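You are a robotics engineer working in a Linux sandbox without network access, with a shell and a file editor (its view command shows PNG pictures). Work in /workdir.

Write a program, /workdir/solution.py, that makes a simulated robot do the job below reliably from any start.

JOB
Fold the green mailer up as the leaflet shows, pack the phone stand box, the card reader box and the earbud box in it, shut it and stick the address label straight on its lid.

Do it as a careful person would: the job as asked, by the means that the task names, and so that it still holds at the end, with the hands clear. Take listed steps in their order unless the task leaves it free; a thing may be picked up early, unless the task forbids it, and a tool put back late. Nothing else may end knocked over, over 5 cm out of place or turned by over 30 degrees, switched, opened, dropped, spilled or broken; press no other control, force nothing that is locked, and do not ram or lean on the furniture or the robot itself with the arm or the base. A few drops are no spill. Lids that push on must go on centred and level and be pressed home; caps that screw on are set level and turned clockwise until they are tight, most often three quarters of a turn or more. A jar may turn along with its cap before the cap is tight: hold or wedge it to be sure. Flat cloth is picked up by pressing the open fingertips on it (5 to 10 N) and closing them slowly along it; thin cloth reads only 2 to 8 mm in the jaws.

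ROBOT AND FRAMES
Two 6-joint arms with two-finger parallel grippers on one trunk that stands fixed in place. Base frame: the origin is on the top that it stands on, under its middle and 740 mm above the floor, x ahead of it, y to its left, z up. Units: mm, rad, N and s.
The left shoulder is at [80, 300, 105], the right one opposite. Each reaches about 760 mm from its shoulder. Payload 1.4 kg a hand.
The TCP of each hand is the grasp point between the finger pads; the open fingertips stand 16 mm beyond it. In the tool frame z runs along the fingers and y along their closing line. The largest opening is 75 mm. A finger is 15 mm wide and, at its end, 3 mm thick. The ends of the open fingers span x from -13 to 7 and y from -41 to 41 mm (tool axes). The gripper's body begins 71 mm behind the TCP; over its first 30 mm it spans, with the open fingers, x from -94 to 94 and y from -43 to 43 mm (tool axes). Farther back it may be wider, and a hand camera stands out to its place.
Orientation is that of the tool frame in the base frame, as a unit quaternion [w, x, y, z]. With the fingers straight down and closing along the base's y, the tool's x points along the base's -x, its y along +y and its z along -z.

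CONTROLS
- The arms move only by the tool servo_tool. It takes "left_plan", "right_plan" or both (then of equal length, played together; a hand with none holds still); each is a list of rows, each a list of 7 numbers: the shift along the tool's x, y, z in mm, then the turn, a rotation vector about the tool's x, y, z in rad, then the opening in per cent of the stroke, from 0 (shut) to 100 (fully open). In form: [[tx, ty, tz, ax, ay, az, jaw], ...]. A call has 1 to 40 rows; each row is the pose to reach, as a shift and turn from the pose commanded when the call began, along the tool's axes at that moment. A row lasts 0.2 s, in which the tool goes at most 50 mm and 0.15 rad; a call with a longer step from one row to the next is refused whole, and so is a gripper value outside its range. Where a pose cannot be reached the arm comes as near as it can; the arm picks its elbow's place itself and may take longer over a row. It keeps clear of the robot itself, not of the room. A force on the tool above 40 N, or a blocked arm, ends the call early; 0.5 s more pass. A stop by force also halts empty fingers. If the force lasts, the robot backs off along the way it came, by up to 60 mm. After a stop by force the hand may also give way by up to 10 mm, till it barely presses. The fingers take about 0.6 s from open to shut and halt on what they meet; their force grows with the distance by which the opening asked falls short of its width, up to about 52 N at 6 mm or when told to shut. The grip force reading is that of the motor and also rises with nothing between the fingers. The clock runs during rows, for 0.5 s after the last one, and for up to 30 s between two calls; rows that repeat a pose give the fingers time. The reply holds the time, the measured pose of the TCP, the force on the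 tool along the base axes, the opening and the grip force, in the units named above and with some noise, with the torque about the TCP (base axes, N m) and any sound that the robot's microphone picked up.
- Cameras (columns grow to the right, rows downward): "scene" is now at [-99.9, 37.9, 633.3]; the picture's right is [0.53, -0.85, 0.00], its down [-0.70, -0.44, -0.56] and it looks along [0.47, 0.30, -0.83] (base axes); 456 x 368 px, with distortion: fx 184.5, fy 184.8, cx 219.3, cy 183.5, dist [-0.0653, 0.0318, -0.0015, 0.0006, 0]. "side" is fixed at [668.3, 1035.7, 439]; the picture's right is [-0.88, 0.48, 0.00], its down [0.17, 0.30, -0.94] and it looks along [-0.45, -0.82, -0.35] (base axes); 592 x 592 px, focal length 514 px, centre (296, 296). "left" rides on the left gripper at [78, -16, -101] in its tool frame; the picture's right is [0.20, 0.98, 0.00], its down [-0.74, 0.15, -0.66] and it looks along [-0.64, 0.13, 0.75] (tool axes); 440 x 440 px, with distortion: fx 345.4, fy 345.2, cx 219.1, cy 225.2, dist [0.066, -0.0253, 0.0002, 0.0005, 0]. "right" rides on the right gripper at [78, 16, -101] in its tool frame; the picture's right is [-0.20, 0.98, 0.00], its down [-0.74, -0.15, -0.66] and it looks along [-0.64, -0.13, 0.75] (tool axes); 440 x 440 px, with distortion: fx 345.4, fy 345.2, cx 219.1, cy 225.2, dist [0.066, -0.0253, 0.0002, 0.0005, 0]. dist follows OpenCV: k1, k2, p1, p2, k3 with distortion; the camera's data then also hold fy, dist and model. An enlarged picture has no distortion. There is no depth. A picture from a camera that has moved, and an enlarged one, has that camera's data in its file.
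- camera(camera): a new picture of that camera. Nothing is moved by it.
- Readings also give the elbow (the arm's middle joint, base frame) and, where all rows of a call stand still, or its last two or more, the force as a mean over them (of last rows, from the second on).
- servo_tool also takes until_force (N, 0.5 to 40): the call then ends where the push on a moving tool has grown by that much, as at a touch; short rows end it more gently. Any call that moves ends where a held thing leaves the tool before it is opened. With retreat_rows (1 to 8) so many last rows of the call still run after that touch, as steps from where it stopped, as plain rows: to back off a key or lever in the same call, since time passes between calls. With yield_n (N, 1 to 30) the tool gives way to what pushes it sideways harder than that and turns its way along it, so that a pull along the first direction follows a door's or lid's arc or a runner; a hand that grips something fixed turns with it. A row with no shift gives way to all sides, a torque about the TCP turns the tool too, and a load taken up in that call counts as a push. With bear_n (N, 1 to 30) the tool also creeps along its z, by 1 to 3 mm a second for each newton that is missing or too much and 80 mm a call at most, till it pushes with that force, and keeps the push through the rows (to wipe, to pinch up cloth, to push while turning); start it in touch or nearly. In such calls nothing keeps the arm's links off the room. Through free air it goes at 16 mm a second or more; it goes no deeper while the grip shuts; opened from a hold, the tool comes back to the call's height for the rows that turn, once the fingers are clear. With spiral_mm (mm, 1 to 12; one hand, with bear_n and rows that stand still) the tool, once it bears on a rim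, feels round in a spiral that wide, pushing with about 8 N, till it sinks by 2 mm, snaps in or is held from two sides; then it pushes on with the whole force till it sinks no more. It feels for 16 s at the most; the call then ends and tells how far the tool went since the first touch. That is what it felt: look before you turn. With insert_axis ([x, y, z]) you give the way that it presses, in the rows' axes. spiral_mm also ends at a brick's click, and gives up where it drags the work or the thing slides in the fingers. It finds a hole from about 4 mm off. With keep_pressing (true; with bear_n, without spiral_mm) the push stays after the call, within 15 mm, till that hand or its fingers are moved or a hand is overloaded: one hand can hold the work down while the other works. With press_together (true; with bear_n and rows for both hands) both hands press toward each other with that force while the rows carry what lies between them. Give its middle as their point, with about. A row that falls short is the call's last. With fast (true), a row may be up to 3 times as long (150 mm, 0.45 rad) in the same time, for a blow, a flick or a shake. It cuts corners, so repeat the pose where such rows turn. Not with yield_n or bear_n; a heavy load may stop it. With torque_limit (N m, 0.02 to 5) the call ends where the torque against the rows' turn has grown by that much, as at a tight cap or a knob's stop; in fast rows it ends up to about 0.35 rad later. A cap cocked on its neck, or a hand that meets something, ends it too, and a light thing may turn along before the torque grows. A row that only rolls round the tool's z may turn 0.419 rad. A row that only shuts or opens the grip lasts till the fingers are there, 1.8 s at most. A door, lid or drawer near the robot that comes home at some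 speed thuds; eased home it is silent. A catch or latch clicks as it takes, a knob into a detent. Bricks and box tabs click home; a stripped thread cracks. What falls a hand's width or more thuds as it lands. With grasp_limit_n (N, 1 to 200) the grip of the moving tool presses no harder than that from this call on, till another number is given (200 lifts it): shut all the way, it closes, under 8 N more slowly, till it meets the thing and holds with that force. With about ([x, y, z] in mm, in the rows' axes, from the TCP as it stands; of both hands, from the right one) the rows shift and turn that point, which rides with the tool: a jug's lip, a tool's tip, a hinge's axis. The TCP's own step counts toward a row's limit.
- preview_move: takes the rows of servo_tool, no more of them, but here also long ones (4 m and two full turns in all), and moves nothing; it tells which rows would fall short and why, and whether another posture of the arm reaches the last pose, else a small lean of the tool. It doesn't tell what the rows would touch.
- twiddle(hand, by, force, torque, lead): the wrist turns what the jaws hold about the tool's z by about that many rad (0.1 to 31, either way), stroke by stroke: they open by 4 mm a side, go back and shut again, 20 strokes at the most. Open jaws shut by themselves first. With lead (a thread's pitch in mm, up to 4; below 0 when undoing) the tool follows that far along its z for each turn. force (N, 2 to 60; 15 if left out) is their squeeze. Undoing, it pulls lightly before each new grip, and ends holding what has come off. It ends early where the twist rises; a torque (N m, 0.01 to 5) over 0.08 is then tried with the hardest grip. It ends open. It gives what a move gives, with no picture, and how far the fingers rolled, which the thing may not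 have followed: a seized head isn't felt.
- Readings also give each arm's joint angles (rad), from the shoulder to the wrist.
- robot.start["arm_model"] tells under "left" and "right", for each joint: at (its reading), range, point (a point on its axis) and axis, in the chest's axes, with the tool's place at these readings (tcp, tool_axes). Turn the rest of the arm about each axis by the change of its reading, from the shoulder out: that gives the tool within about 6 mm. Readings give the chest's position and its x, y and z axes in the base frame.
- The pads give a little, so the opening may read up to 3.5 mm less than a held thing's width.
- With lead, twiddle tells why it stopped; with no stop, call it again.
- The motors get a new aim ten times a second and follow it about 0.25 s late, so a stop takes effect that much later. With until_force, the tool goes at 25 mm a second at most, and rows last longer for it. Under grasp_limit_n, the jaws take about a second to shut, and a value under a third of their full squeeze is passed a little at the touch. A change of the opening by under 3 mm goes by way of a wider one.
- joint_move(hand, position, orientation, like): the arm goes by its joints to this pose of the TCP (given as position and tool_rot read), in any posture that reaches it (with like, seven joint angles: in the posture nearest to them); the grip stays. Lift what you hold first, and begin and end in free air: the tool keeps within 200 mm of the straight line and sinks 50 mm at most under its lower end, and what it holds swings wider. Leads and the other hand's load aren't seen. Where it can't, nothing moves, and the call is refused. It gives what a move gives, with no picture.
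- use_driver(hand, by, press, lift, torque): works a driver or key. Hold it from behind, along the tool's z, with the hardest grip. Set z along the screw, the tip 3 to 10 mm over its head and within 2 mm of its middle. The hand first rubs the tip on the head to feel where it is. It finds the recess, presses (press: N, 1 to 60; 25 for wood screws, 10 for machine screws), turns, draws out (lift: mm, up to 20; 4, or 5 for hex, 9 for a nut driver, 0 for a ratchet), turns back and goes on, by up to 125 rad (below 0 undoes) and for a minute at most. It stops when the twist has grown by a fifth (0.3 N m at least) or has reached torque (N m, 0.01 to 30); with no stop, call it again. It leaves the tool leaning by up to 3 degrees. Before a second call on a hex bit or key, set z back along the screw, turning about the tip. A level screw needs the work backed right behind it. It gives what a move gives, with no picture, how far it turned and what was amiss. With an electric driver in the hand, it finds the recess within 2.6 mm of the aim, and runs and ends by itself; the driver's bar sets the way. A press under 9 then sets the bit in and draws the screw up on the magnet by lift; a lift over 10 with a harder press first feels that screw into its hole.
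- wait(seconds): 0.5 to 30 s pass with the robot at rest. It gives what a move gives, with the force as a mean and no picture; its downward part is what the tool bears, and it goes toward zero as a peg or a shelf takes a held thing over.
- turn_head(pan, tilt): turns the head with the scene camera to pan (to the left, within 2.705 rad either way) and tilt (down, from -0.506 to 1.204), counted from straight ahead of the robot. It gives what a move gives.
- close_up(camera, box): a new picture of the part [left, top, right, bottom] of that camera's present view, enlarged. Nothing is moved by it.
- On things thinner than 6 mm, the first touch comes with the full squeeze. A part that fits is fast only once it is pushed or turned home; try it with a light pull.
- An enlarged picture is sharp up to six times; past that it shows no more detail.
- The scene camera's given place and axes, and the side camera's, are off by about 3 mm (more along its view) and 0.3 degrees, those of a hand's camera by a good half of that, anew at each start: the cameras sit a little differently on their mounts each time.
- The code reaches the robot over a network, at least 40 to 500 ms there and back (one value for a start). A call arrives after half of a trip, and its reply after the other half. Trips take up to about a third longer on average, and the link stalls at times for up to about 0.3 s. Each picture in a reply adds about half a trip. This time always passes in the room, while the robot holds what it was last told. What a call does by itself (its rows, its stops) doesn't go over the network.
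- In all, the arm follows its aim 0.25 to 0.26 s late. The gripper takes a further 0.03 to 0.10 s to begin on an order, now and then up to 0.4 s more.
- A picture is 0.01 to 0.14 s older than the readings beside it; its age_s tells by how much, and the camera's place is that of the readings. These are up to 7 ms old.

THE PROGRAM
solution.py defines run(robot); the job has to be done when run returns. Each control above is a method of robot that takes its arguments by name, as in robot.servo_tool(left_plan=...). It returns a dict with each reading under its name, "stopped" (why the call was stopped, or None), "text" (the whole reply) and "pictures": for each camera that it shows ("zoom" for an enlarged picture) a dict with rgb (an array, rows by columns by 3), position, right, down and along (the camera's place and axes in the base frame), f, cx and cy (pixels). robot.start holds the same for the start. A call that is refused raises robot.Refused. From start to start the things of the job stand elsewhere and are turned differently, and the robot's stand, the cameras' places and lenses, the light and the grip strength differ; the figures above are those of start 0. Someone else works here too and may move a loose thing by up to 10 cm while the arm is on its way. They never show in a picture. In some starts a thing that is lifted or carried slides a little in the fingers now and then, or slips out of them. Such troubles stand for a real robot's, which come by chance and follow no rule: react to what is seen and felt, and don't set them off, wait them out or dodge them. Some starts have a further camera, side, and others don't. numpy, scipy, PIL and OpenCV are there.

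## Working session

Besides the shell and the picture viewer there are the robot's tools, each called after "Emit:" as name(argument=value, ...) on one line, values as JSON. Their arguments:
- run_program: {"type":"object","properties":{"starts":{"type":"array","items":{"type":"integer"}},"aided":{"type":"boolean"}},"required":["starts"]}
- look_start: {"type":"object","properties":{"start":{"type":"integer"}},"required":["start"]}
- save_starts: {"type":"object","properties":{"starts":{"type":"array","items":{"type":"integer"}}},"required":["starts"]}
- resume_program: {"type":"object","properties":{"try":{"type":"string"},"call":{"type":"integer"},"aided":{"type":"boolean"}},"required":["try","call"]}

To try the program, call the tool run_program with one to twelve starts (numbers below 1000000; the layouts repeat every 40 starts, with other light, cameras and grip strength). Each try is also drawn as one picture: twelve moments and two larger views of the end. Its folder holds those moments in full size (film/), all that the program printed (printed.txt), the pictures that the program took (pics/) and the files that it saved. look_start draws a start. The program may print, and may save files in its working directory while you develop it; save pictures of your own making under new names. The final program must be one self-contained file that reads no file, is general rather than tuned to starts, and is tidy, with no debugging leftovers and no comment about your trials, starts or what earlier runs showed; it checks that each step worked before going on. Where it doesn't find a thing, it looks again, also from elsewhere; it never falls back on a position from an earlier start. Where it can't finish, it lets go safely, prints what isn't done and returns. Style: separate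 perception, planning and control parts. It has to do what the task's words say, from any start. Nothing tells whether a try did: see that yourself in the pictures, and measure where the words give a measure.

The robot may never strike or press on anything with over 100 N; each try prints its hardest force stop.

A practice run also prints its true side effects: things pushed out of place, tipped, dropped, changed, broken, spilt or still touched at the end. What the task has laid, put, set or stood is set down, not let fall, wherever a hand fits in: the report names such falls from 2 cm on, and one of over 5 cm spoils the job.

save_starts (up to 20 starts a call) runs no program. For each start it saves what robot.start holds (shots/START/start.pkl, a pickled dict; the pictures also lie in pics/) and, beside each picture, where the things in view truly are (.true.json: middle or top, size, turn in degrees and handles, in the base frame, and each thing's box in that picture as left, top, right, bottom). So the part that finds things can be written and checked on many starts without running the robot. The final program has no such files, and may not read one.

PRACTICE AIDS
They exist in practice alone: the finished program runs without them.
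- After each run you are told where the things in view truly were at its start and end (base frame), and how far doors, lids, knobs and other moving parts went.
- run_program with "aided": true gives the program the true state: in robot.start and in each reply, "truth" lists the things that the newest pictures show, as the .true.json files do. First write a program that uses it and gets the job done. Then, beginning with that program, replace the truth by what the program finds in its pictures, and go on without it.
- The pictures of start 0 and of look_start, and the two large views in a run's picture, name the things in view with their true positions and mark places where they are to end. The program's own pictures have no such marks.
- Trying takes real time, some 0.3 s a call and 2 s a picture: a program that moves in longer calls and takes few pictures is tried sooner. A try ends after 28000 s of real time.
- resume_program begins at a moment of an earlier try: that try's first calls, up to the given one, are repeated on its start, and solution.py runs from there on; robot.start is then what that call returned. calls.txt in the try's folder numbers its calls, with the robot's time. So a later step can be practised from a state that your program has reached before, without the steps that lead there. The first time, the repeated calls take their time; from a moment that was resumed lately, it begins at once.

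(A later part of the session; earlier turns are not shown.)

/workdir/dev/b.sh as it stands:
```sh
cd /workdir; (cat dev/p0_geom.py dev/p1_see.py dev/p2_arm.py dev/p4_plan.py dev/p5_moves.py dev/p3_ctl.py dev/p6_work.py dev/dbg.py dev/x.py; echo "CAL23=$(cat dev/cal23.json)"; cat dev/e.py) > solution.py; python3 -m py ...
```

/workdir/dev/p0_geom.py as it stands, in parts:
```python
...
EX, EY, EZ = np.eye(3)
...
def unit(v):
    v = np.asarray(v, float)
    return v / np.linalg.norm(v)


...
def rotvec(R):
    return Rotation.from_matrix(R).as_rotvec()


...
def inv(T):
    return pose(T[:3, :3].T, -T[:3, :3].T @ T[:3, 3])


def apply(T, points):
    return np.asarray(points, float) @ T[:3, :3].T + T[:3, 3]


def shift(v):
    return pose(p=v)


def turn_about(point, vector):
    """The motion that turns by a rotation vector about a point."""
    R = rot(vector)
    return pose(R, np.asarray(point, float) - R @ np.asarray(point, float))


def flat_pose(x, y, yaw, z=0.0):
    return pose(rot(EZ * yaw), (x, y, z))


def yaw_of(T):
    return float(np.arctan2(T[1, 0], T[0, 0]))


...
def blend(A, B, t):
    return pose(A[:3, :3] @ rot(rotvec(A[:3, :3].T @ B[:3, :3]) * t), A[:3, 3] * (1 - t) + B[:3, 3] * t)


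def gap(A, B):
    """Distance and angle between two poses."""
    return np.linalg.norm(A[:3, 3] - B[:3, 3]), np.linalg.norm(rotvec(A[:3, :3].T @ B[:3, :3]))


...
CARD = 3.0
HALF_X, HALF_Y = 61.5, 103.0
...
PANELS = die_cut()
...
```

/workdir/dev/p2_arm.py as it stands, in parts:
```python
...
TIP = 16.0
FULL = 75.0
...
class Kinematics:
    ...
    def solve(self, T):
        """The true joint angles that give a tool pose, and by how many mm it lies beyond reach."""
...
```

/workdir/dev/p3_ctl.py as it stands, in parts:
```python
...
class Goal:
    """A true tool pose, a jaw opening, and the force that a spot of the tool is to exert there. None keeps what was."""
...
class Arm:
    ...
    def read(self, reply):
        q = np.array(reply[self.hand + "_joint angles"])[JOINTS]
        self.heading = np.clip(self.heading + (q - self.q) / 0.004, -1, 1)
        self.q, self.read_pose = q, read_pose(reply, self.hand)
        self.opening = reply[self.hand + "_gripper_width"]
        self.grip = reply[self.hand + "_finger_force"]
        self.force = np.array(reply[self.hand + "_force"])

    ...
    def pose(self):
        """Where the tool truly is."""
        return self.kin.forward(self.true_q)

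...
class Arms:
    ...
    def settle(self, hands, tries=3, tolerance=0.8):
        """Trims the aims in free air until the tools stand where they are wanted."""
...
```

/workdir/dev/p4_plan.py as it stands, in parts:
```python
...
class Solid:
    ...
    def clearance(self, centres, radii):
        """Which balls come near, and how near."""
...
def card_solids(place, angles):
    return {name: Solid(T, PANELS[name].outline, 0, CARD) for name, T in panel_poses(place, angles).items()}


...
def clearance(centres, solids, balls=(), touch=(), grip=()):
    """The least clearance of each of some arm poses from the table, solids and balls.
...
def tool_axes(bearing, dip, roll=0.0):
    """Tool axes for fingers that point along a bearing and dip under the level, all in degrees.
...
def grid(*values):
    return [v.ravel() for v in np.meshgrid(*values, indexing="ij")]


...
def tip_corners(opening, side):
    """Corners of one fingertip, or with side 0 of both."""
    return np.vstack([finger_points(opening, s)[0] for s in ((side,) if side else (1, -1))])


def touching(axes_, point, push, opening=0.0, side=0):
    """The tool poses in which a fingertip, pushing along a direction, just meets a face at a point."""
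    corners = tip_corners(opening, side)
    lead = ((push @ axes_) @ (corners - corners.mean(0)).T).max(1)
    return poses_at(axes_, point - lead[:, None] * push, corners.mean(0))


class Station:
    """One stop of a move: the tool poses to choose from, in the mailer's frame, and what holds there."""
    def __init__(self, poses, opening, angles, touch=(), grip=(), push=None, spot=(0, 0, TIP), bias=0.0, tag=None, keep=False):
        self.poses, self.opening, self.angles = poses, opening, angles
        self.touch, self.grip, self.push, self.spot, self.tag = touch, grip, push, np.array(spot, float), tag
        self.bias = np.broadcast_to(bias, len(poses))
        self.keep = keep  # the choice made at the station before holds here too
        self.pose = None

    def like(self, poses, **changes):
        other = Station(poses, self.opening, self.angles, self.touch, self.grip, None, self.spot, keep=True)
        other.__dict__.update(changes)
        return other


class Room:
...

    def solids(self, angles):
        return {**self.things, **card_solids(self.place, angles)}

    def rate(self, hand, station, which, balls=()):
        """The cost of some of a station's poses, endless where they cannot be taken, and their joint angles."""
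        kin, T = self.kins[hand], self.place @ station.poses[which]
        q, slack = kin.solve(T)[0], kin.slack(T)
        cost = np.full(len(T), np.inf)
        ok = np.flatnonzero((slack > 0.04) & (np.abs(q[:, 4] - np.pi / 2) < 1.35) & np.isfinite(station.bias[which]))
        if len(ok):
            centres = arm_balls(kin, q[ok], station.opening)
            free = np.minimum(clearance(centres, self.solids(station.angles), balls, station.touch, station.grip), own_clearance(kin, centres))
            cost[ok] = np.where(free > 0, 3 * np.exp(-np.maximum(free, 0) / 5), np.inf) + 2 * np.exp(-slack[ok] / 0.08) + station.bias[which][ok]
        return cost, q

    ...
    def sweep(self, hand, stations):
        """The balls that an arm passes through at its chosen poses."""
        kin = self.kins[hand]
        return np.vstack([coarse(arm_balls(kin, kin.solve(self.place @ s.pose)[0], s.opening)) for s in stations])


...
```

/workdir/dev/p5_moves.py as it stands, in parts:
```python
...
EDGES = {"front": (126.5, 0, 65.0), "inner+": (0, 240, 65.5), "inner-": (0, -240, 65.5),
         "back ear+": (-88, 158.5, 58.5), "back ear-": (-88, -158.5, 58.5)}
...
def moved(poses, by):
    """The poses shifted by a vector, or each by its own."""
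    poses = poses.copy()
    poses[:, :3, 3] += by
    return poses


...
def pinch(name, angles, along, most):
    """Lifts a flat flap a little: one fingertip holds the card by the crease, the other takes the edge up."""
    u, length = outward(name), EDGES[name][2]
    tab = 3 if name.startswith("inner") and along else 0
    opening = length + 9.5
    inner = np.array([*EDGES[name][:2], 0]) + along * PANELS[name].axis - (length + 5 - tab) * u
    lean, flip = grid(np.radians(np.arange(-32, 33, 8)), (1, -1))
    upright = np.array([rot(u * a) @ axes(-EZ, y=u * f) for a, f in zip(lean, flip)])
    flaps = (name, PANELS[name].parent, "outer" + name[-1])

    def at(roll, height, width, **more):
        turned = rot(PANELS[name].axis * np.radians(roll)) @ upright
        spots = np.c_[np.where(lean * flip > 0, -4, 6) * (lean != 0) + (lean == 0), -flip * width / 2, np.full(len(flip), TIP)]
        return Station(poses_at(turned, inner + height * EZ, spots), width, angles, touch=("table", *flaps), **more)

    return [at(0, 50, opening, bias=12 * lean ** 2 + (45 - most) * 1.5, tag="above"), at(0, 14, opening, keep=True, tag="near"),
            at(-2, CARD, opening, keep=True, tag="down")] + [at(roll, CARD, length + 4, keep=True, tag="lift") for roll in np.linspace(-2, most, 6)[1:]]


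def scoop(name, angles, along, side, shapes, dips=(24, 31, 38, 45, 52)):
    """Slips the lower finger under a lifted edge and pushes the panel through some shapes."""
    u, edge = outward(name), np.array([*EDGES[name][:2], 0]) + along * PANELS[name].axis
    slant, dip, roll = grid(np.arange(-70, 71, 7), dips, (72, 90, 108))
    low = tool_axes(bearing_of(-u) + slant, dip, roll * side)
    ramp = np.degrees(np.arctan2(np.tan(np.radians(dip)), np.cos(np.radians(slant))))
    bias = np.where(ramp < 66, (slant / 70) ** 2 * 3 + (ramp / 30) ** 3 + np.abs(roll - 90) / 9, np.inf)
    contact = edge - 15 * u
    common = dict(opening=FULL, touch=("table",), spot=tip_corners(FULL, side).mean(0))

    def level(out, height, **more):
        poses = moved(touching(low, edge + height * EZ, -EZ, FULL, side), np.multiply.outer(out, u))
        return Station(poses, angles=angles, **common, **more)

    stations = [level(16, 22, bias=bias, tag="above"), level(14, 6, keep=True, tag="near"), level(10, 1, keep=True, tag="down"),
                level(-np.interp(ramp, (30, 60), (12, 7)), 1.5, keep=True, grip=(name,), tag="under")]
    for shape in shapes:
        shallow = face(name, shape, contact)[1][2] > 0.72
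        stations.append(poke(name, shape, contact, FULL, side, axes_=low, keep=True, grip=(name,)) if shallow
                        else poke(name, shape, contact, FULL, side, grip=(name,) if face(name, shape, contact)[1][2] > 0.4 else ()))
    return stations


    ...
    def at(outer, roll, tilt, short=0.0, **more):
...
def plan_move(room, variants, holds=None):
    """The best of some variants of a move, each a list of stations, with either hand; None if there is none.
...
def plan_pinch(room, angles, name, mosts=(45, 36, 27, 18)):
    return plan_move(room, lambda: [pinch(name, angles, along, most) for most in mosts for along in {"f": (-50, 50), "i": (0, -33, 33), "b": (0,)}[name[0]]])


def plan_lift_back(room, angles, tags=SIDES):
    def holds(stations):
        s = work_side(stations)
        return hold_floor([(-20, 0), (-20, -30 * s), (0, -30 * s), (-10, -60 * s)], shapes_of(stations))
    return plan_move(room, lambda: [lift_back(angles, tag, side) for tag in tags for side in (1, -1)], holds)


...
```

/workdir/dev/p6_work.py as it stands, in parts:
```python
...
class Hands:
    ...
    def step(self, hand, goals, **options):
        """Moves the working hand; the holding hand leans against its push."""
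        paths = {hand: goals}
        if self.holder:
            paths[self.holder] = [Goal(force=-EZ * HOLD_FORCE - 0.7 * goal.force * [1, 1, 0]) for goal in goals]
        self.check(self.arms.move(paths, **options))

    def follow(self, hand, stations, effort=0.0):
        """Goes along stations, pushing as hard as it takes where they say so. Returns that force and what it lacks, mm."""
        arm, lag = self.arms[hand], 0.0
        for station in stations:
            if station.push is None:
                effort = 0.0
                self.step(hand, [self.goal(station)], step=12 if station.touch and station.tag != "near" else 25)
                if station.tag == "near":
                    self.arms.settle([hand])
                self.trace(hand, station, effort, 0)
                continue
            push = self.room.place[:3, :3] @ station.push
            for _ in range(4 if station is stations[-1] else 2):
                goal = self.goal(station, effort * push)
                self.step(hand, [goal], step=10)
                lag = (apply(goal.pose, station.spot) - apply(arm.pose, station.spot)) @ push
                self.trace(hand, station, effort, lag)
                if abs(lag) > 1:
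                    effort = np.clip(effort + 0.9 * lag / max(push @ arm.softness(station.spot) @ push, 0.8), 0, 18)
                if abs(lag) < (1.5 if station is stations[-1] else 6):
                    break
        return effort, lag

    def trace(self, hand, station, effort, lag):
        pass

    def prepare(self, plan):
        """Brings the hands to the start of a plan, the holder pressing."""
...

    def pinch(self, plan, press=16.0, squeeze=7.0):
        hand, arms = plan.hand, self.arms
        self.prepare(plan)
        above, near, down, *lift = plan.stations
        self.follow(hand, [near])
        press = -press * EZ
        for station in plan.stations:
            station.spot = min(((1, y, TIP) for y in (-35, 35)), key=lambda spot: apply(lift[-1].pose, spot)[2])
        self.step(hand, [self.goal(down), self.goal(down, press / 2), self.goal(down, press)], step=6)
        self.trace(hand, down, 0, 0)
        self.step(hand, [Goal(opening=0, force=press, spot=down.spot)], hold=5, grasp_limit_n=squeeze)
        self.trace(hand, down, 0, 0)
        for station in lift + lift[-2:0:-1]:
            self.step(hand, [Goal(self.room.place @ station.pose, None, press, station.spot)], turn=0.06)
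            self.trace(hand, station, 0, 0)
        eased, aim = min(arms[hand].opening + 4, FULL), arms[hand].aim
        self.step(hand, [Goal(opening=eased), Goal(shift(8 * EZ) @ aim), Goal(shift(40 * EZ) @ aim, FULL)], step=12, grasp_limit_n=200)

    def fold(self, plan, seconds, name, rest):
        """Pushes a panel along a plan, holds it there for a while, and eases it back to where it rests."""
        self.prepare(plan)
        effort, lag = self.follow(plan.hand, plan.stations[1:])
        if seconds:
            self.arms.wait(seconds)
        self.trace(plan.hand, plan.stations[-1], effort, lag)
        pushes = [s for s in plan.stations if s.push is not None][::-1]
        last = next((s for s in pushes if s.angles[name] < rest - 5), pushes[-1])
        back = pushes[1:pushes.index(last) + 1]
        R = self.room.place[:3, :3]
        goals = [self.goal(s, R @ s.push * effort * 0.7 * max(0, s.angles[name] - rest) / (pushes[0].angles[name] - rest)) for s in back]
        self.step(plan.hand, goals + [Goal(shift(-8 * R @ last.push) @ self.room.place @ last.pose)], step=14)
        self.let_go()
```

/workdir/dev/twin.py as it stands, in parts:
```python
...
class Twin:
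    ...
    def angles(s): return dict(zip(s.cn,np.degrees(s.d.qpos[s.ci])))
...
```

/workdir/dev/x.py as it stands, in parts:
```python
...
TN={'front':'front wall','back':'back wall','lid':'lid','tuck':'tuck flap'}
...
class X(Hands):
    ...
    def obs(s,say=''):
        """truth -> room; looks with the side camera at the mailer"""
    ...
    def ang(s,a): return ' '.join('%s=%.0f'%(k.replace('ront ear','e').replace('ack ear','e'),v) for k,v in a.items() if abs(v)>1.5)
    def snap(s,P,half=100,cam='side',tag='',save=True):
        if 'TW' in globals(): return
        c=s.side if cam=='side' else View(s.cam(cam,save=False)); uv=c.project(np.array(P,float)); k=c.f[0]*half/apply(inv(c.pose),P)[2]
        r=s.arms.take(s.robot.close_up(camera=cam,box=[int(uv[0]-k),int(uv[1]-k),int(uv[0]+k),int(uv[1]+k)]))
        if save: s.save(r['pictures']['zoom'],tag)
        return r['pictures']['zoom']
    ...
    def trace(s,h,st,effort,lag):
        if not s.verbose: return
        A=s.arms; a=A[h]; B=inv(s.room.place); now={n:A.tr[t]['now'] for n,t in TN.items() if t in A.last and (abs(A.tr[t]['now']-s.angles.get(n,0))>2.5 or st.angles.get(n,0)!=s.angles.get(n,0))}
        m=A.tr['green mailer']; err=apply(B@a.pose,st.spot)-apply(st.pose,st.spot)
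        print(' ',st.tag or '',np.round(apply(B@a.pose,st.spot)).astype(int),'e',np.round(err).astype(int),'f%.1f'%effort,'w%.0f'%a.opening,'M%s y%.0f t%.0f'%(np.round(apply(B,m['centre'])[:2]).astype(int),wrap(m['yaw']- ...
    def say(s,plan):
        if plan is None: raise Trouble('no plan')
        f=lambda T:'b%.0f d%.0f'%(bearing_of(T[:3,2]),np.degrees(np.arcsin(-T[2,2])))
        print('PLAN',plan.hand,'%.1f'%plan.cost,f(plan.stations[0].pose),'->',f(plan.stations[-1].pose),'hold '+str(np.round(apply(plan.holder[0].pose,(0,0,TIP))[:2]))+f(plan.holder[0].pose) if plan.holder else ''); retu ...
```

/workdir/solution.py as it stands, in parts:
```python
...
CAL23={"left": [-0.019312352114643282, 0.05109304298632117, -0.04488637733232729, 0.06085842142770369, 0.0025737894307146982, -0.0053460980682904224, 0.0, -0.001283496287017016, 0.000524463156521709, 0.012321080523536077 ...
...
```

View /workdir/start0/pics/000_side.png

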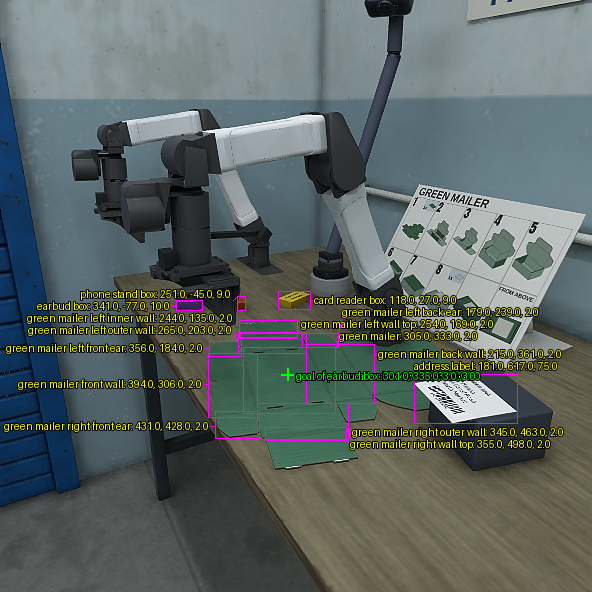

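```bash
cd /workdir; ls runs | tail -40; ls runs/032_start23 runs/032_start23/film; cat runs/032_start23/printed.txt; ls *.png; ls start0 start0/pics
```

```text
004_start0
005_start0
006_start0
007_start23
008_start23
009_start23
010_start23
011_start23
012_start23
013_start23
014_start23
015_start23
016_start23
017_start23
018_start23
019_start0
019_start23
020_start23
021_start23
022_start23
023_start23
024_start23
025_start23
026_start23
027_start23
028_start23
029_start23
030_start23
031_start23
032_start23
runs/032_start23:
calls.txt
film
film.png
pics
printed.txt
s01_.png
s02_.png
s03_.png
s04_.png
s05_.png
s06_.png
solution.py

runs/032_start23/film:
00_0s.png
01_14s.png
02_25s.png
03_31s.png
04_45s.png
05_55s.png
06_70s.png
07_82s.png
08_94s.png
09_100s.png
10_113s.png
11_125s.png
OBS  t=0 [258.8  95.2] -4.0 
inner+ 18
PLAN left 5.2 b0 d90 -> b90 d72 
  near [ 35 211  13] e [ 1  1 -1] f0.0 w75 M[0 0] y-0 t0  
  down [ 30 174   4] e [-3 -1  1] f0.0 w75 M[0 0] y-0 t0  
  down [ 29 182   2] e [-4  7 -1] f0.0 w51 M[ 0 -1] y-0 t0  
  lift [ 30 176   2] e [-3  4 -1] f0.0 w34 M[0 0] y-0 t0  
  lift [ 31 173   1] e [-2  1 -2] f0.0 w10 M[1 3] y1 t0  
  lift [ 32 172   0] e [-1 -1 -3] f0.0 w0 M[1 3] y1 t0  
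  lift [ 34 171   0] e [ 1 -2 -3] f0.0 w0 M[1 3] y1 t0  
  lift [ 34 169  -1] e [ 1 -3 -4] f0.0 w0 M[1 3] y1 t0  
  lift [ 33 171   0] e [ 0 -2 -3] f0.0 w0 M[1 3] y1 t0  
  lift [ 34 171   0] e [ 1 -1 -3] f0.0 w0 M[1 3] y1 t0  
  lift [ 34 173   0] e [ 1  1 -3] f0.0 w0 M[1 3] y1 t0  

OBS  t=0 [259.4  96. ] -3.5 
inner+ 27
PLAN left 3.5 b0 d90 -> b90 d63 
  near [ 35 209  13] e [ 1 -1 -1] f0.0 w74 M[0 0] y1 t0  
  down [ 31 176   2] e [-2  1 -1] f0.0 w74 M[0 0] y1 t0  
  down [ 31 176   2] e [-2  1 -1] f0.0 w73 M[0 0] y1 t0  
  lift [ 32 175   3] e [-1  3  0] f0.0 w73 M[0 0] y1 t0 top+=4 inner+=3 
  lift [ 32 174   3] e [-1  1  0] f0.0 w72 M[0 0] y1 t0 top+=7 inner+=6 
  lift [ 32 176   3] e [-1  4  0] f0.0 w66 M[0 0] y-0 t0 top+=7 inner+=12 
  lift [ 33 174   3] e [0 2 0] f0.0 w66 M[0 0] y1 t0 top+=8 inner+=16 
  lift [ 33 173   3] e [0 1 0] f0.0 w66 M[0 0] y1 t0 top+=9 inner+=21 
  lift [ 32 174   3] e [-1  1  0] f0.0 w66 M[0 0] y1 t0 top+=6 inner+=19 
  lift [ 32 175   3] e [-1  3  1] f0.0 w66 M[0 0] y1 t0 top+=3 inner+=17 
  lift [ 31 175   3] e [-2  3  0] f0.0 w66 M[0 0] y1 t0 inner+=13 
inner+=6
OBS  t=0 [259.3  95.1] -3.7 inner+=6
inner+ 36
PLAN left 2.0 b0 d90 -> b90 d54 
  near [ 35 209  13] e [ 1 -1 -1] f0.0 w73 M[0 0] y-0 t0  
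  down [ 32 176   2] e [-1  1 -1] f0.0 w73 M[0 0] y-0 t0  
  down [ 31 176   2] e [-2  1 -1] f0.0 w72 M[0 0] y-0 t0  
  lift [ 33 174   3] e [0 2 0] f0.0 w71 M[0 0] y-0 t0 top+=3 inner+=10 
  lift [ 33 174   3] e [0 2 0] f0.0 w70 M[0 0] y-0 t0 top+=7 inner+=14 
  lift [ 33 173   3] e [0 1 0] f0.0 w68 M[ 0 -1] y-0 t0 top+=8 inner+=20 
  lift [ 35 171   1] e [ 2 -1 -2] f0.0 w55 M[-1 -2] y-0 t0  
  lift [ 38 164  -4] e [ 5 -9 -7] f0.0 w36 M[ 0 -1] y-0 t0  
  lift [ 39 165  -3] e [ 6 -7 -5] f0.0 w16 M[ 0 -1] y-0 t0  
  lift [ 36 168  -2] e [ 3 -4 -4] f0.0 w1 M[ 0 -1] y-0 t0  
  lift [ 35 171  -1] e [ 2 -1 -4] f0.0 w1 M[ 0 -1] y-0 t0  
inner+=6
OBS  t=0 [258.6  94.1] -3.6 inner+=6
back ear- 27
PLAN left 3.6 b0 d90 -> b-90 d63 
  near [ -86 -131   13] e [ 1 -2 -1] f0.0 w68 M[0 0] y-0 t0  
  down [-85 -95   5] e [ 3 -1  2] f0.0 w68 M[0 0] y-0 t0  
  down [ -85 -102    4] e [ 3 -8  1] f0.0 w42 M[0 1] y-0 t0  
  lift [-86 -95   2] e [ 2 -4 -1] f0.0 w20 M[0 1] y-0 t0  
  lift [-87 -88   0] e [ 1  3 -3] f0.0 w0 M[ 0 -3] y-0 t0  
  lift [-87 -85  -3] e [ 1  6 -5] f0.0 w0 M[ 0 -2] y-0 t0  
  lift [-88 -82  -5] e [ 0 10 -7] f0.0 w0 M[-1  1] y-1 t0  
  lift [-89 -78  -7] e [-1 14 -8] f0.0 w0 M[-2  3] y-1 t0  
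  lift [-86 -82  -5] e [ 2 10 -7] f0.0 w0 M[-2  3] y-1 t0  
  lift [-86 -83  -3] e [ 2  8 -5] f0.0 w0 M[-2  2] y-1 t0  
  lift [-86 -83   0] e [ 2  8 -2] f0.0 w0 M[-2  2] y-1 t0  

OBS  t=0 [257.3  96.6] -5.2 inner+=6
back ear- 45
PLAN left 0.3 b0 d90 -> b-90 d45 
  near [ -84 -131   13] e [ 3 -2 -1] f0.0 w68 M[0 0] y0 t0  
  down [-87 -95   5] e [ 1 -1  2] f0.0 w68 M[0 0] y0 t0  
  down [ -87 -102    3] e [ 1 -8  0] f0.0 w45 M[0 0] y0 t0  
  lift [-88 -95   2] e [ 0 -4 -1] f0.0 w30 M[0 0] y0 t0  
  lift [-89 -86  -2] e [-1  5 -4] f0.0 w0 M[-1 -3] y0 t0  
  lift [-92 -77  -6] e [-4 14 -7] f0.0 w0 M[-1  1] y-1 t0  
  lift [-95 -73 -11] e [ -7  19 -12] f0.0 w0 M[-2  4] y-1 t0  
  lift [-96 -73 -15] e [ -8  19 -15] f0.0 w0 M[-2  7] y-1 t0  
  lift [-91 -76 -11] e [ -3  16 -12] f0.0 w0 M[-2  7] y-1 t0  
  lift [-90 -77  -6] e [-2 14 -8] f0.0 w0 M[-2  7] y-1 t0  
  lift [-88 -83  -3] e [ 0  8 -5] f0.0 w0 M[-2  5] y-1 t0  

OBS  t=0 [256.  102.4] -6.1 inner+=6
blank.png
m.png
start0:
pics

start0/pics:
000_left.json
000_left.png
000_right.json
000_right.png
000_scene.json
000_scene.png
000_side.json
000_side.png
```

```bash
cd /workdir; cat dev/lib.py dev/t13.py dev/tw.py; wc dev/twin.py
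```

```text
import sys,os; os.environ['OPENBLAS_NUM_THREADS']='1'; sys.path.insert(0,'/workdir/dev')
for _f in ('p0_geom','p1_see','p2_arm','p4_plan','p5_moves','dbg'): exec(compile(open(f'/workdir/dev/{_f}.py').read(),_f,'exec'))
ST=pickle.load(open('/workdir/shots/23/start.pkl','rb'))
KINS={h:Kinematics(ST['arm_model'][h],np.array(ST['chest position'])) for h in HANDS}
def seq():
    a={}
    yield 'pw+',lambda r:plan_pinch(r,a,'back ear+')
    yield 'pw-',lambda r:plan_pinch(r,a,'back ear-')
    a={'back ear+':7,'back ear-':7}
    yield 'lb',lambda r:plan_lift_back(r,a)
    a={'back':25,'back ear+':12,'back ear-':12}
    yield 'back',lambda r:plan_fold_back(r,a)
    a={'back':90,'lid':int(os.environ.get('LID',-12)),'back ear+':-27,'back ear-':-27}
    yield 'pf',lambda r:plan_pinch(r,a,'front')
    a['front']=10
    yield 'front',lambda r:plan_front(r,a)
    a.update({'front':90,'front ear+':-27,'front ear-':-27})
    for t in '+-':
        for w in('back','front'):
            yield w[0]+'e'+t,lambda r:plan_ear(r,a,w+' ear'+t)
            a[w+' ear'+t]=86
    for t in '+-':
        yield 'pi'+t,lambda r:plan_pinch(r,a,'inner'+t)
        a['inner'+t]=10
        yield 'curl'+t,lambda r:plan_side(r,a,t,curl_side)
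        a=side_at(a,t,46,44)
        yield 'roll'+t,lambda r:plan_side(r,a,t,roll_side)
        a=side_at(a,t,90,180)
def why(r,hand,stations,idx=None,balls=()):
    """per station: number IK-feasible, best clearance and its culprit"""
    alive=None; o=''
    for i,s in enumerate(stations):
        K=r.kins[hand]; T=r.place@s.poses; q=K.solve(T)[0]; ik=(K.slack(T)>0.04)&(np.abs(q[:,4]-np.pi/2)<1.35)
        C=arm_balls(K,q,s.opening); S=r.solids(s.angles); fr={'table':clearance(C,{},(),s.touch),'own':own_clearance(K,C)}
        for n in S: fr[n]=clearance(C+np.float32([0,0,1000]),{n:Solid(shift(EZ*1000)@S[n].pose,S[n].outline,S[n].low,S[n].high)},(),s.touch,s.grip)
        A=np.array(list(fr.values())); m=A.min(0)
        if not ik.any(): o+=f' [{i}:noIK]'; continue
        b=np.where(ik,m,-99).argmax(); o+=f' [{i}:{ik.sum()}/{(ik&(m>0)).sum()} {list(fr)[A[:,b].argmin()]} {m[b]:.0f}]'
    print(hand,o)
def bdr(T):
    z=T[:3,2]; b=bearing_of(z); d=np.degrees(np.arcsin(-z[2])); R0=tool_axes(b,d,0)[0]; return '(%.0f,%.0f,%.0f)'%(b,d,np.degrees(np.arctan2(T[:3,0]@R0[:,1],T[:3,0]@R0[:,0])))
def culprits(r,hand,s,which,balls=()):
    K=r.kins[hand]; T=r.place@s.poses[which]; q,bey=K.solve(T); ik=(K.slack(T)>0.04)&(np.abs(q[:,4]-np.pi/2)<1.35)
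    C=arm_balls(K,q,s.opening); S=r.solids(s.angles); up=np.float32([0,0,3000]); fr={'table/pole':clearance(C,{},(),s.touch),'own':own_clearance(K,C)}
    if len(balls): fr['other']=clearance(C+up,{},[b+[0,0,3000,0] for b in balls])
    for n in S: fr[n]=clearance(C+up,{n:Solid(shift(up)@S[n].pose,S[n].outline,S[n].low,S[n].high)},(),s.touch,s.grip)
    A=np.array(list(fr.values())); o={}
    for i in range(len(T)):
        if not ik[i]: k='reach' if bey[i]>-12 else 'J%d'%(np.minimum(q[i]-K.low-np.eye(6)[4]*.2,K.high-q[i]-np.eye(6)[4]*.2).argmin()+1); v=0
        else: k=list(fr)[A[:,i].argmin()]; v=A[:,i].min()
        if v>0: k='ok'
        n,b=o.get(k,(0,-999)); o[k]=(n+1,max(b,v))
    return ' '.join('%s:%d(%.0f)'%(k,*v) for k,v in o.items())
def stuck(r,hand,st,balls=()):
    i=r.stuck
    if i==0: return 'at 0: '+culprits(r,hand,st[0],np.flatnonzero(np.isfinite(st[0].bias)),balls)
    w=r.trail[-1][0]; nxt=w
    if not st[i].keep: nxt=np.flatnonzero(np.sqrt(np.maximum(3-st[i-1].poses[w,:3,:3].reshape(-1,9)@st[i].poses[:,:3,:3].reshape(-1,9).T,0)).min(0)<.42)
    return 'at %d/%d (%d left: %s): '%(i,len(st),len(w),''.join(bdr(st[i-1].poses[k]) for k in w[:3]))+culprits(r,hand,st[i],nxt,balls)
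def debug():
    old=Room.chain
    def chain(s,hand,stations,balls=(),**k):
        c=old(s,hand,stations,balls,**k)
        print('  ',hand,'holder' if len(balls) else 'actor','ok %.1f %s->%s'%(c,bdr(stations[0].pose),bdr(stations[-1].pose)) if np.isfinite(c) else stuck(s,hand,stations,balls))
        return c
    Room.chain=chain
if os.environ.get('DBG'): debug()
from lib import *
for P in eval(sys.argv[1]):
    r=Room(KINS,flat_pose(P[0],P[1],np.radians(P[2])),{}); o=''; t0=time.time()
    for n,f in seq():
        if len(sys.argv)>2 and not any(n.startswith(k) for k in sys.argv[2:]): continue
        p=f(r); o+=' %s:%s'%(n,'%s%.1f'%(p.hand[0],p.cost) if p else '--')
    print(P,o,'%.0fs'%(time.time()-t0),flush=True)
# python3 dev/tw.py START [k=v ...] : runs solution.py on the twin
import sys; sys.path.insert(0,'/workdir/dev')
from twin import *
kw={a.split('=')[0]:eval(a.split('=',1)[1]) for a in sys.argv[2:]}; filming=kw.pop('film',None)
t0=time.time(); r=Twin(int(sys.argv[1]),**kw); r.filming=filming; os.makedirs('/tmp/tw',exist_ok=True); os.chdir('/tmp/tw')
g={'__name__':'solution'}; exec(compile(open('/workdir/solution.py').read(),'solution.py','exec'),g); g['CAL23']={h:list(r.kin[h].errors) for h in HANDS}; g['TW']=r
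try: g['run'](r)
finally:
    print('sim %.0fs real %.0fs calls %d peak %.0fN hits %s'%(r.d.time,time.time()-t0,r.calls,r.peak,r.hits))
    if r.film: r.save()
  214  1153 19123 dev/twin.py
```

```bash
cd /workdir; python3 - <<'E'
import re
s=open('dev/p4_plan.py').read()
s=s.replace("""        self.keep = keep  # the choice made at the station before holds here too
        self.pose = None
""","""        self.keep = keep  # the choice made at the station before holds here too
        self.place = None  # where the mailer lies by then, if it is moved
        self.pose = None
""")
s=s.replace("""    def solids(self, angles):
        return {**self.things, **card_solids(self.place, angles)}
""","""    def solids(self, angles, place=None):
        return {**self.things, **card_solids(self.place if place is None else place, angles)}

    def place_at(self, station):
        return self.place if station.place is None else station.place
""")
s=s.replace("kin, T = self.kins[hand], self.place @ station.poses[which]","kin, T = self.kins[hand], self.place_at(station) @ station.poses[which]")
s=s.replace("clearance(centres, self.solids(station.angles), balls","clearance(centres, self.solids(station.angles, station.place), balls")
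s=s.replace("kin.solve(self.place @ s.pose)[0]","kin.solve(self.place_at(s) @ s.pose)[0]")
open('dev/p4_plan.py','w').write(s)

s=open('dev/p5_moves.py').read()
a=s.index("    return [at(0, 50, opening"); b=s.index("def scoop")
s=s[:a]+'''    return [at(0, 50, opening, bias=12 * lean ** 2 + (45 - most) * 1.5, tag="above"), at(0, 14, opening, keep=True, tag="near"),
            at(-6, 8, opening, keep=True), at(0, CARD, opening, keep=True, tag="down")] + \\
        [at(roll, CARD, length + 4, keep=True, tag="lift") for roll in np.linspace(0, most, 6)[1:]]


DRAG_AXES = tool_axes(*grid(np.arange(0, 360, 15), (90, 75, 60, 45), (0, 180)))


def drag(angles, start, goal, spots):
    """Slides the mailer over the table under two fingertips."""
    poses = np.vstack([touching(DRAG_AXES, np.array([x, y, CARD]), -EZ, 60.0) for x, y, _ in spots])
    bias = 4 * (1 + poses[:, 2, 2]) + np.repeat([cost for _, _, cost in spots], len(DRAG_AXES))
    down = Station(poses, 60.0, angles, touch=("table", *PANELS), tag="down")
    stations = [down.like(moved(poses, 14 * EZ), keep=False, bias=bias, tag="near"), down.like(poses, tag="down")]
    distance, turn = gap(start, goal)
    count = 1 + int(max(distance / 50, turn / 0.25))
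    stations += [down.like(poses, place=blend(start, goal, (i + 1) / count), tag="slide") for i in range(count)]
    return stations + [down.like(moved(poses, 14 * EZ), place=goal, tag="off")]


'''+s[b:]
s+='''

def plan_drag(room, angles, goal):
    spots = [(x, y, np.hypot(x + 50, y) / 40) for x in (-180, -95, -30, 30) for y in (-60, 0, 60) if x > -HALF_X or not angles.get("back")]
    for share in (1, 0.7, 0.45, 0.25):
        plan = plan_move(room, lambda: [drag(angles, room.place, blend(room.place, goal, share), spots)])
        if plan:
            return plan
    return None
'''
open('dev/p5_moves.py','w').write(s)

s=open('dev/p6_work.py').read()
a=s.index("    def pinch("); b=s.index("    def fold(")
s=s[:a]+'''    def feel(self, hand, T, spot, force=13.0):
        """Presses a spot of the tool down from a little above a pose. Gives the height at which it comes to rest."""
        self.step(hand, [Goal(shift(4 * EZ) @ T), Goal(T), Goal(T, force=-force * EZ, spot=spot)], step=5, hold=1)
        height = apply(self.arms[hand].pose, spot)[2]
        self.trace(hand, Station(None, 0, {}, spot=spot, tag="feel"), force, height)
        return height

    def seat(self, hand, T, opening, drop=0.0, first=1):
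        """Feels with each open fingertip in turn where it lands. Gives the pose near T in which both bear.

        In T the tips are level; the second one is expected to land lower by `drop`."""
        corners = [tip_corners(opening, side) for side in (first, -first)]
        spots = [c[apply(T, c)[:, 2] < apply(T, c)[:, 2].min() + 1].mean(0) for c in corners]
        a, b = apply(T, spots)
        axis, span = unit(np.cross(b - a, EZ)), np.linalg.norm(b - a)
        heights = [self.feel(hand, turn_about(a, axis * 3 / span) @ T, spots[0]),
                   self.feel(hand, shift(-drop * EZ) @ turn_about(b, -axis * (5 + drop) / span) @ T, spots[1])]
        return shift((heights[0] - a[2]) * EZ) @ turn_about(a, axis * (heights[1] - heights[0]) / span) @ T, spots

    def drag(self, plan, press=11.0):
        hand, arm = plan.hand, self.arms[plan.hand]
        self.prepare(plan)
        self.arms.settle([hand])
        near, down, *slide, off = plan.stations
        T, _ = self.seat(hand, self.room.place @ down.pose, down.opening)
        self.step(hand, [Goal(T, force=-press * EZ)])
        held = inv(arm.pose) @ self.room.place
        goals, before = [], T
        for station in slide:
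            now = station.place @ inv(self.room.place) @ T
            way = apply(now, (0, 0, TIP)) - apply(before, (0, 0, TIP))
            goals.append(Goal(now, force=press * (0.45 * way / max(np.linalg.norm(way), 10) - EZ)))
            before = now
        self.step(hand, [Goal(force=goals[0].force)] + goals, step=12, turn=0.06)
        place = arm.pose @ held
        self.room.place = flat_pose(*place[:2, 3], yaw_of(place))
        self.step(hand, [Goal(force=-press * EZ / 2), Goal(shift(16 * EZ) @ before)], step=8)

    def pinch(self, plan, press=22.0, squeeze=9.0):
        """Returns whether the edge stayed on the finger."""
        hand, arm = plan.hand, self.arms[plan.hand]
        self.prepare(plan)
        above, near, _, down, *lift = plan.stations
        self.follow(hand, [near])
        first = -1 if lift[-1].pose[2, 1] > 0 else 1
        level = self.room.place @ down.pose
        T, (inner, outer) = self.seat(hand, level, down.opening, CARD, first)
        press = -press * EZ
        self.step(hand, [Goal(T, force=press * t, spot=(inner + outer) / 2) for t in (0.6, 1)])
        self.trace(hand, down, 0, 0)
        self.step(hand, [Goal(opening=0, force=press, spot=(inner + outer) / 2)], hold=5, grasp_limit_n=squeeze)
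        self.trace(hand, down, 0, 0)
        held = arm.opening > lift[0].opening - 9
        if held:
            inner = inner + first * (arm.opening - down.opening) / 2 * EY
            pivot, turn = apply(arm.pose, inner), rotvec(self.room.place[:3, :3] @ lift[-1].pose[:3, :3] @ T[:3, :3].T)
            T = shift(pivot - apply(T, inner)) @ T
            goals = [Goal(turn_about(pivot, turn * t) @ T, None, press, inner) for t in np.linspace(0, 1, 8)[1:]]
            self.step(hand, goals, turn=0.1, hold=1)
            self.trace(hand, lift[-1], 0, 0)
            held = arm.opening > lift[0].opening - 9
            self.step(hand, goals[-2:1:-1], turn=0.1)
            self.trace(hand, lift[1], 0, 0)
        aim = arm.aim
        self.step(hand, [Goal(opening=min(arm.opening + 5, FULL)), Goal(shift(8 * EZ) @ aim), Goal(shift(40 * EZ) @ aim, FULL)], step=12, grasp_limit_n=200)
        return held

'''+s[b:]
s=s.replace('''        arm, lag = self.arms[hand], 0.0
        for station in stations:
            if station.push is None:
''','''        arm, lag = self.arms[hand], 0.0
        for station in stations:
            if station.tag == "down":
                self.find_table(hand, station, stations)
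            if station.push is None:
''')
s=s.replace('''    def trace(self''','''    def find_table(self, hand, station, stations):
        """Feels the table at a station just over it, and mends the stations' heights by what is found."""
        T, corners = self.room.place @ station.pose, tip_corners(station.opening, np.sign(station.spot[1]))
        spot = corners[apply(T, corners)[:, 2].argmin()]
        height = self.feel(hand, shift(-apply(T, spot)[2] * EZ) @ T, spot)
        for each in stations:
            each.pose = shift(height * EZ) @ each.pose

    def trace(self''')
open('dev/p6_work.py','w').write(s)

s=open('dev/x.py').read()
s=s.replace("        if not s.verbose: return\n","        if not s.verbose: return\n        if st.tag=='feel': print('  feel %.1f'%lag); return\n")
open('dev/x.py','w').write(s)
E
cat > dev/e.py <<'E'
def run(robot):
    c=X(robot,CAL23,23); c.obs()
    for i in range(1):
        c.drag(c.say(plan_drag(c.room,c.angles,flat_pose(300,100,np.radians(8))))); print('believed',c.room.place[:2,3],np.degrees(yaw_of(c.room.place))); c.obs()
    for n,m in (('inner+',27),('inner-',27),('back ear-',27),('back ear-',36)):
        p=plan_pinch(c.room,c.angles,n,(m,)); print(n,m)
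        if p is None: continue
        c.say(p)
        c.snap(apply(c.room.place,(*EDGES[n][:2],0)),80,save=False); print(c.pinch(p),c.ang({k:c.arms.tr[t]['now'] for k,t in TN.items() if t in c.arms.last})); c.obs()
    c.fold(c.say(plan_lift_back(c.room,c.angles,'-')),0,'back',20); c.obs('lift')
E
sh dev/b.sh; export MALLOC_TRIM_THRESHOLD_=1000000000 MALLOC_MMAP_THRESHOLD_=1000000000; time python3 dev/tw.py 23 2>&1 | tail -70
```

```text
OBS  t=0 [259.  95.] -4.0 
PLAN left 0.2 b45 d90 -> b45 d90 
sim 7s real 3s calls 2 peak 17N hits {}
Traceback (most recent call last):
  File "/workdir/dev/tw.py", line 7, in <module>
    try: g['run'](r)
         ~~~~~~~~^^^
  File "solution.py", line 1512, in run
    c.drag(c.say(plan_drag(c.room,c.angles,flat_pose(300,100,np.radians(8))))); print('believed',c.room.place[:2,3],np.degrees(yaw_of(c.room.place))); c.obs()
    ~~~~~~^^^^^^^^^^^^^^^^^^^^^^^^^^^^^^^^^^^^^^^^^^^^^^^^^^^^^^^^^^^^^^^^^^^^
  File "solution.py", line 1362, in drag
    T, _ = self.seat(hand, self.room.place @ down.pose, down.opening)
           ~~~~~~~~~^^^^^^^^^^^^^^^^^^^^^^^^^^^^^^^^^^^^^^^^^^^^^^^^^
  File "solution.py", line 1353, in seat
    heights = [self.feel(hand, turn_about(a, axis * 3 / span) @ T, spots[0]),
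               ~~~~~~~~~^^^^^^^^^^^^^^^^^^^^^^^^^^^^^^^^^^^^^^^^^^^^^^^^^^^^
  File "solution.py", line 1342, in feel
    self.trace(hand, Station(None, 0, {}, spot=spot, tag="feel"), force, height)
                     ~~~~~~~^^^^^^^^^^^^^^^^^^^^^^^^^^^^^^^^^^^^
  File "solution.py", line 628, in __init__
    self.bias = np.broadcast_to(bias, len(poses))
                                      ~~~^^^^^^^
TypeError: object of type 'NoneType' has no len()
real	0m4.176s
user	0m4.607s
sys	0m0.478s
```

```bash
cd /workdir; sed -i 's/Station(None, 0, {}, spot=spot, tag="feel")/Station(T[None], 0, {}, spot=spot, tag="feel")/' dev/p6_work.py; sh dev/b.sh; export MALLOC_TRIM_THRESHOLD_=1000000000 MALLOC_MMAP_THRESHOLD_=1000000000; time python3 dev/tw.py 23 2>&1 | tail -70
```

```text
OBS  t=12 [290.5  95.3] -1.0 
inner+ 27
PLAN left 3.2 b0 d90 -> b90 d63 
  near [-32 209  14] e [ 0 -1  0] f0.0 w75 M[0 0] y-0 t0  
  feel 2.9
  feel 0.1
  down [-32 212   2] e [ 0  2 -1] f0.0 w75 M[0 0] y-0 t0  
  down [-31 209   1] e [ 1 -1 -2] f0.0 w63 M[0 2] y0 t0  
  lift [-31 206  19] e [1 2 0] f0.0 w61 M[0 1] y-0 t0 top+=3 inner+=26 
  lift [-31 210   9] e [1 3 0] f0.0 w61 M[0 2] y-0 t0 inner+=12 
True top+=-2 inner+=2
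OBS  t=31 [290.8  96.5] -1.1 top+=-2 inner+=2
inner- 27
PLAN right 3.2 b0 d90 -> b-90 d63 
  near [ -32 -209   14] e [0 1 0] f0.0 w75 M[0 0] y-0 t0  
  feel 2.9
  feel 0.1
  down [ -32 -210    1] e [ 0  0 -2] f0.0 w75 M[0 0] y0 t0  
  down [ -32 -208    1] e [ 0  2 -2] f0.0 w66 M[ 0 -2] y-0 t0  
  lift [ -32 -205   19] e [ 0 -2  0] f0.0 w63 M[ 0 -2] y0 t0 top-=3 inner-=26 
  lift [ -32 -210    9] e [ 0 -3  0] f0.0 w62 M[ 0 -2] y-0 t0 inner-=13 
True top+=-2 inner+=2 top-=-2 inner-=2
OBS  t=46 [290.9  95.7] -1.0 top+=-2 inner+=2 top-=-2 inner-=2
back ear- 27
PLAN left 3.2 b0 d90 -> b-90 d63 
  near [ -87 -129   14] e [0 0 0] f0.0 w68 M[0 0] y0 t0  
  feel 2.9
  feel 0.2
  down [ -87 -129    2] e [ 0  0 -1] f0.0 w68 M[0 0] y0 t0  
  down [ -87 -128    2] e [ 0  1 -1] f0.0 w62 M[0 0] y0 t0  
  lift [ -87 -124   18] e [ 0 -1  1] f0.0 w59 M[0 0] y0 t0 be-=31 
  lift [ -86 -129    9] e [ 1 -3  0] f0.0 w59 M[0 0] y0 t0 be-=13 
True top+=-2 inner+=2 be-=2 top-=-2 inner-=2
OBS  t=65 [291.5  98.1] -1.0 top+=-2 inner+=2 be-=2 top-=-2 inner-=2
back ear- 36
PLAN left 1.7 b0 d90 -> b-90 d54 
  near [ -87 -129   14] e [0 0 0] f0.0 w68 M[0 0] y-0 t0  
  feel 3.0
  feel 0.2
  down [ -87 -129    2] e [ 0  0 -1] f0.0 w68 M[0 0] y0 t0  
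  down [ -87 -128    2] e [ 0  1 -1] f0.0 w63 M[ 0 -1] y0 t0  
  lift [ -86 -121   21] e [1 0 0] f0.0 w55 M[1 3] y-0 t0 be-=39 
  lift [ -86 -127   11] e [ 1 -2  0] f0.0 w54 M[1 3] y0 t0 be-=16 
True top+=-2 inner+=2 be-=8 top-=-2 inner-=2
OBS  t=78 [292.5 101.9] -1.0 top+=-2 inner+=2 be-=8 top-=-2 inner-=2
PLAN right 1.8 b146 d31 -> b146 d31 hold [-19.  30.]b-72 d77
  near [ -98 -172    9] e [0 0 0] f0.0 w75 M[0 0] y0 t0  
  feel -0.3
  down [ -98 -168    3] e [ 0  1 -1] f0.0 w75 M[0 0] y0 t0  
  under [-103 -165    4] e [ -5 -16   0] f0.0 w75 M[-1  1] y-1 t0  
sim 93s real 17s calls 53 peak 41N hits {}
Traceback (most recent call last):
  File "/workdir/dev/tw.py", line 7, in <module>
    try: g['run'](r)
         ~~~~~~~~^^^
  File "solution.py", line 1518, in run
    c.fold(c.say(plan_lift_back(c.room,c.angles,'-')),0,'back',20); c.obs('lift')
    ~~~~~~^^^^^^^^^^^^^^^^^^^^^^^^^^^^^^^^^^^^^^^^^^^^^^^^^^^^^^^^
  File "solution.py", line 1408, in fold
    effort, lag = self.follow(plan.hand, plan.stations[1:])
                  ~~~~~~~~~~~^^^^^^^^^^^^^^^^^^^^^^^^^^^^^^
  File "solution.py", line 1309, in follow
    self.step(hand, [goal], step=10)
    ~~~~~~~~~^^^^^^^^^^^^^^^^^^^^^^^
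  File "solution.py", line 1291, in step
    self.check(self.arms.move(paths, **options))
    ~~~~~~~~~~^^^^^^^^^^^^^^^^^^^^^^^^^^^^^^^^^^
  File "solution.py", line 1246, in check
    raise Trouble(why)
solution.Trouble: stopped in row 6 (left hand): force 41 N
real	0m18.063s
user	0m17.573s
sys	0m3.140s
```

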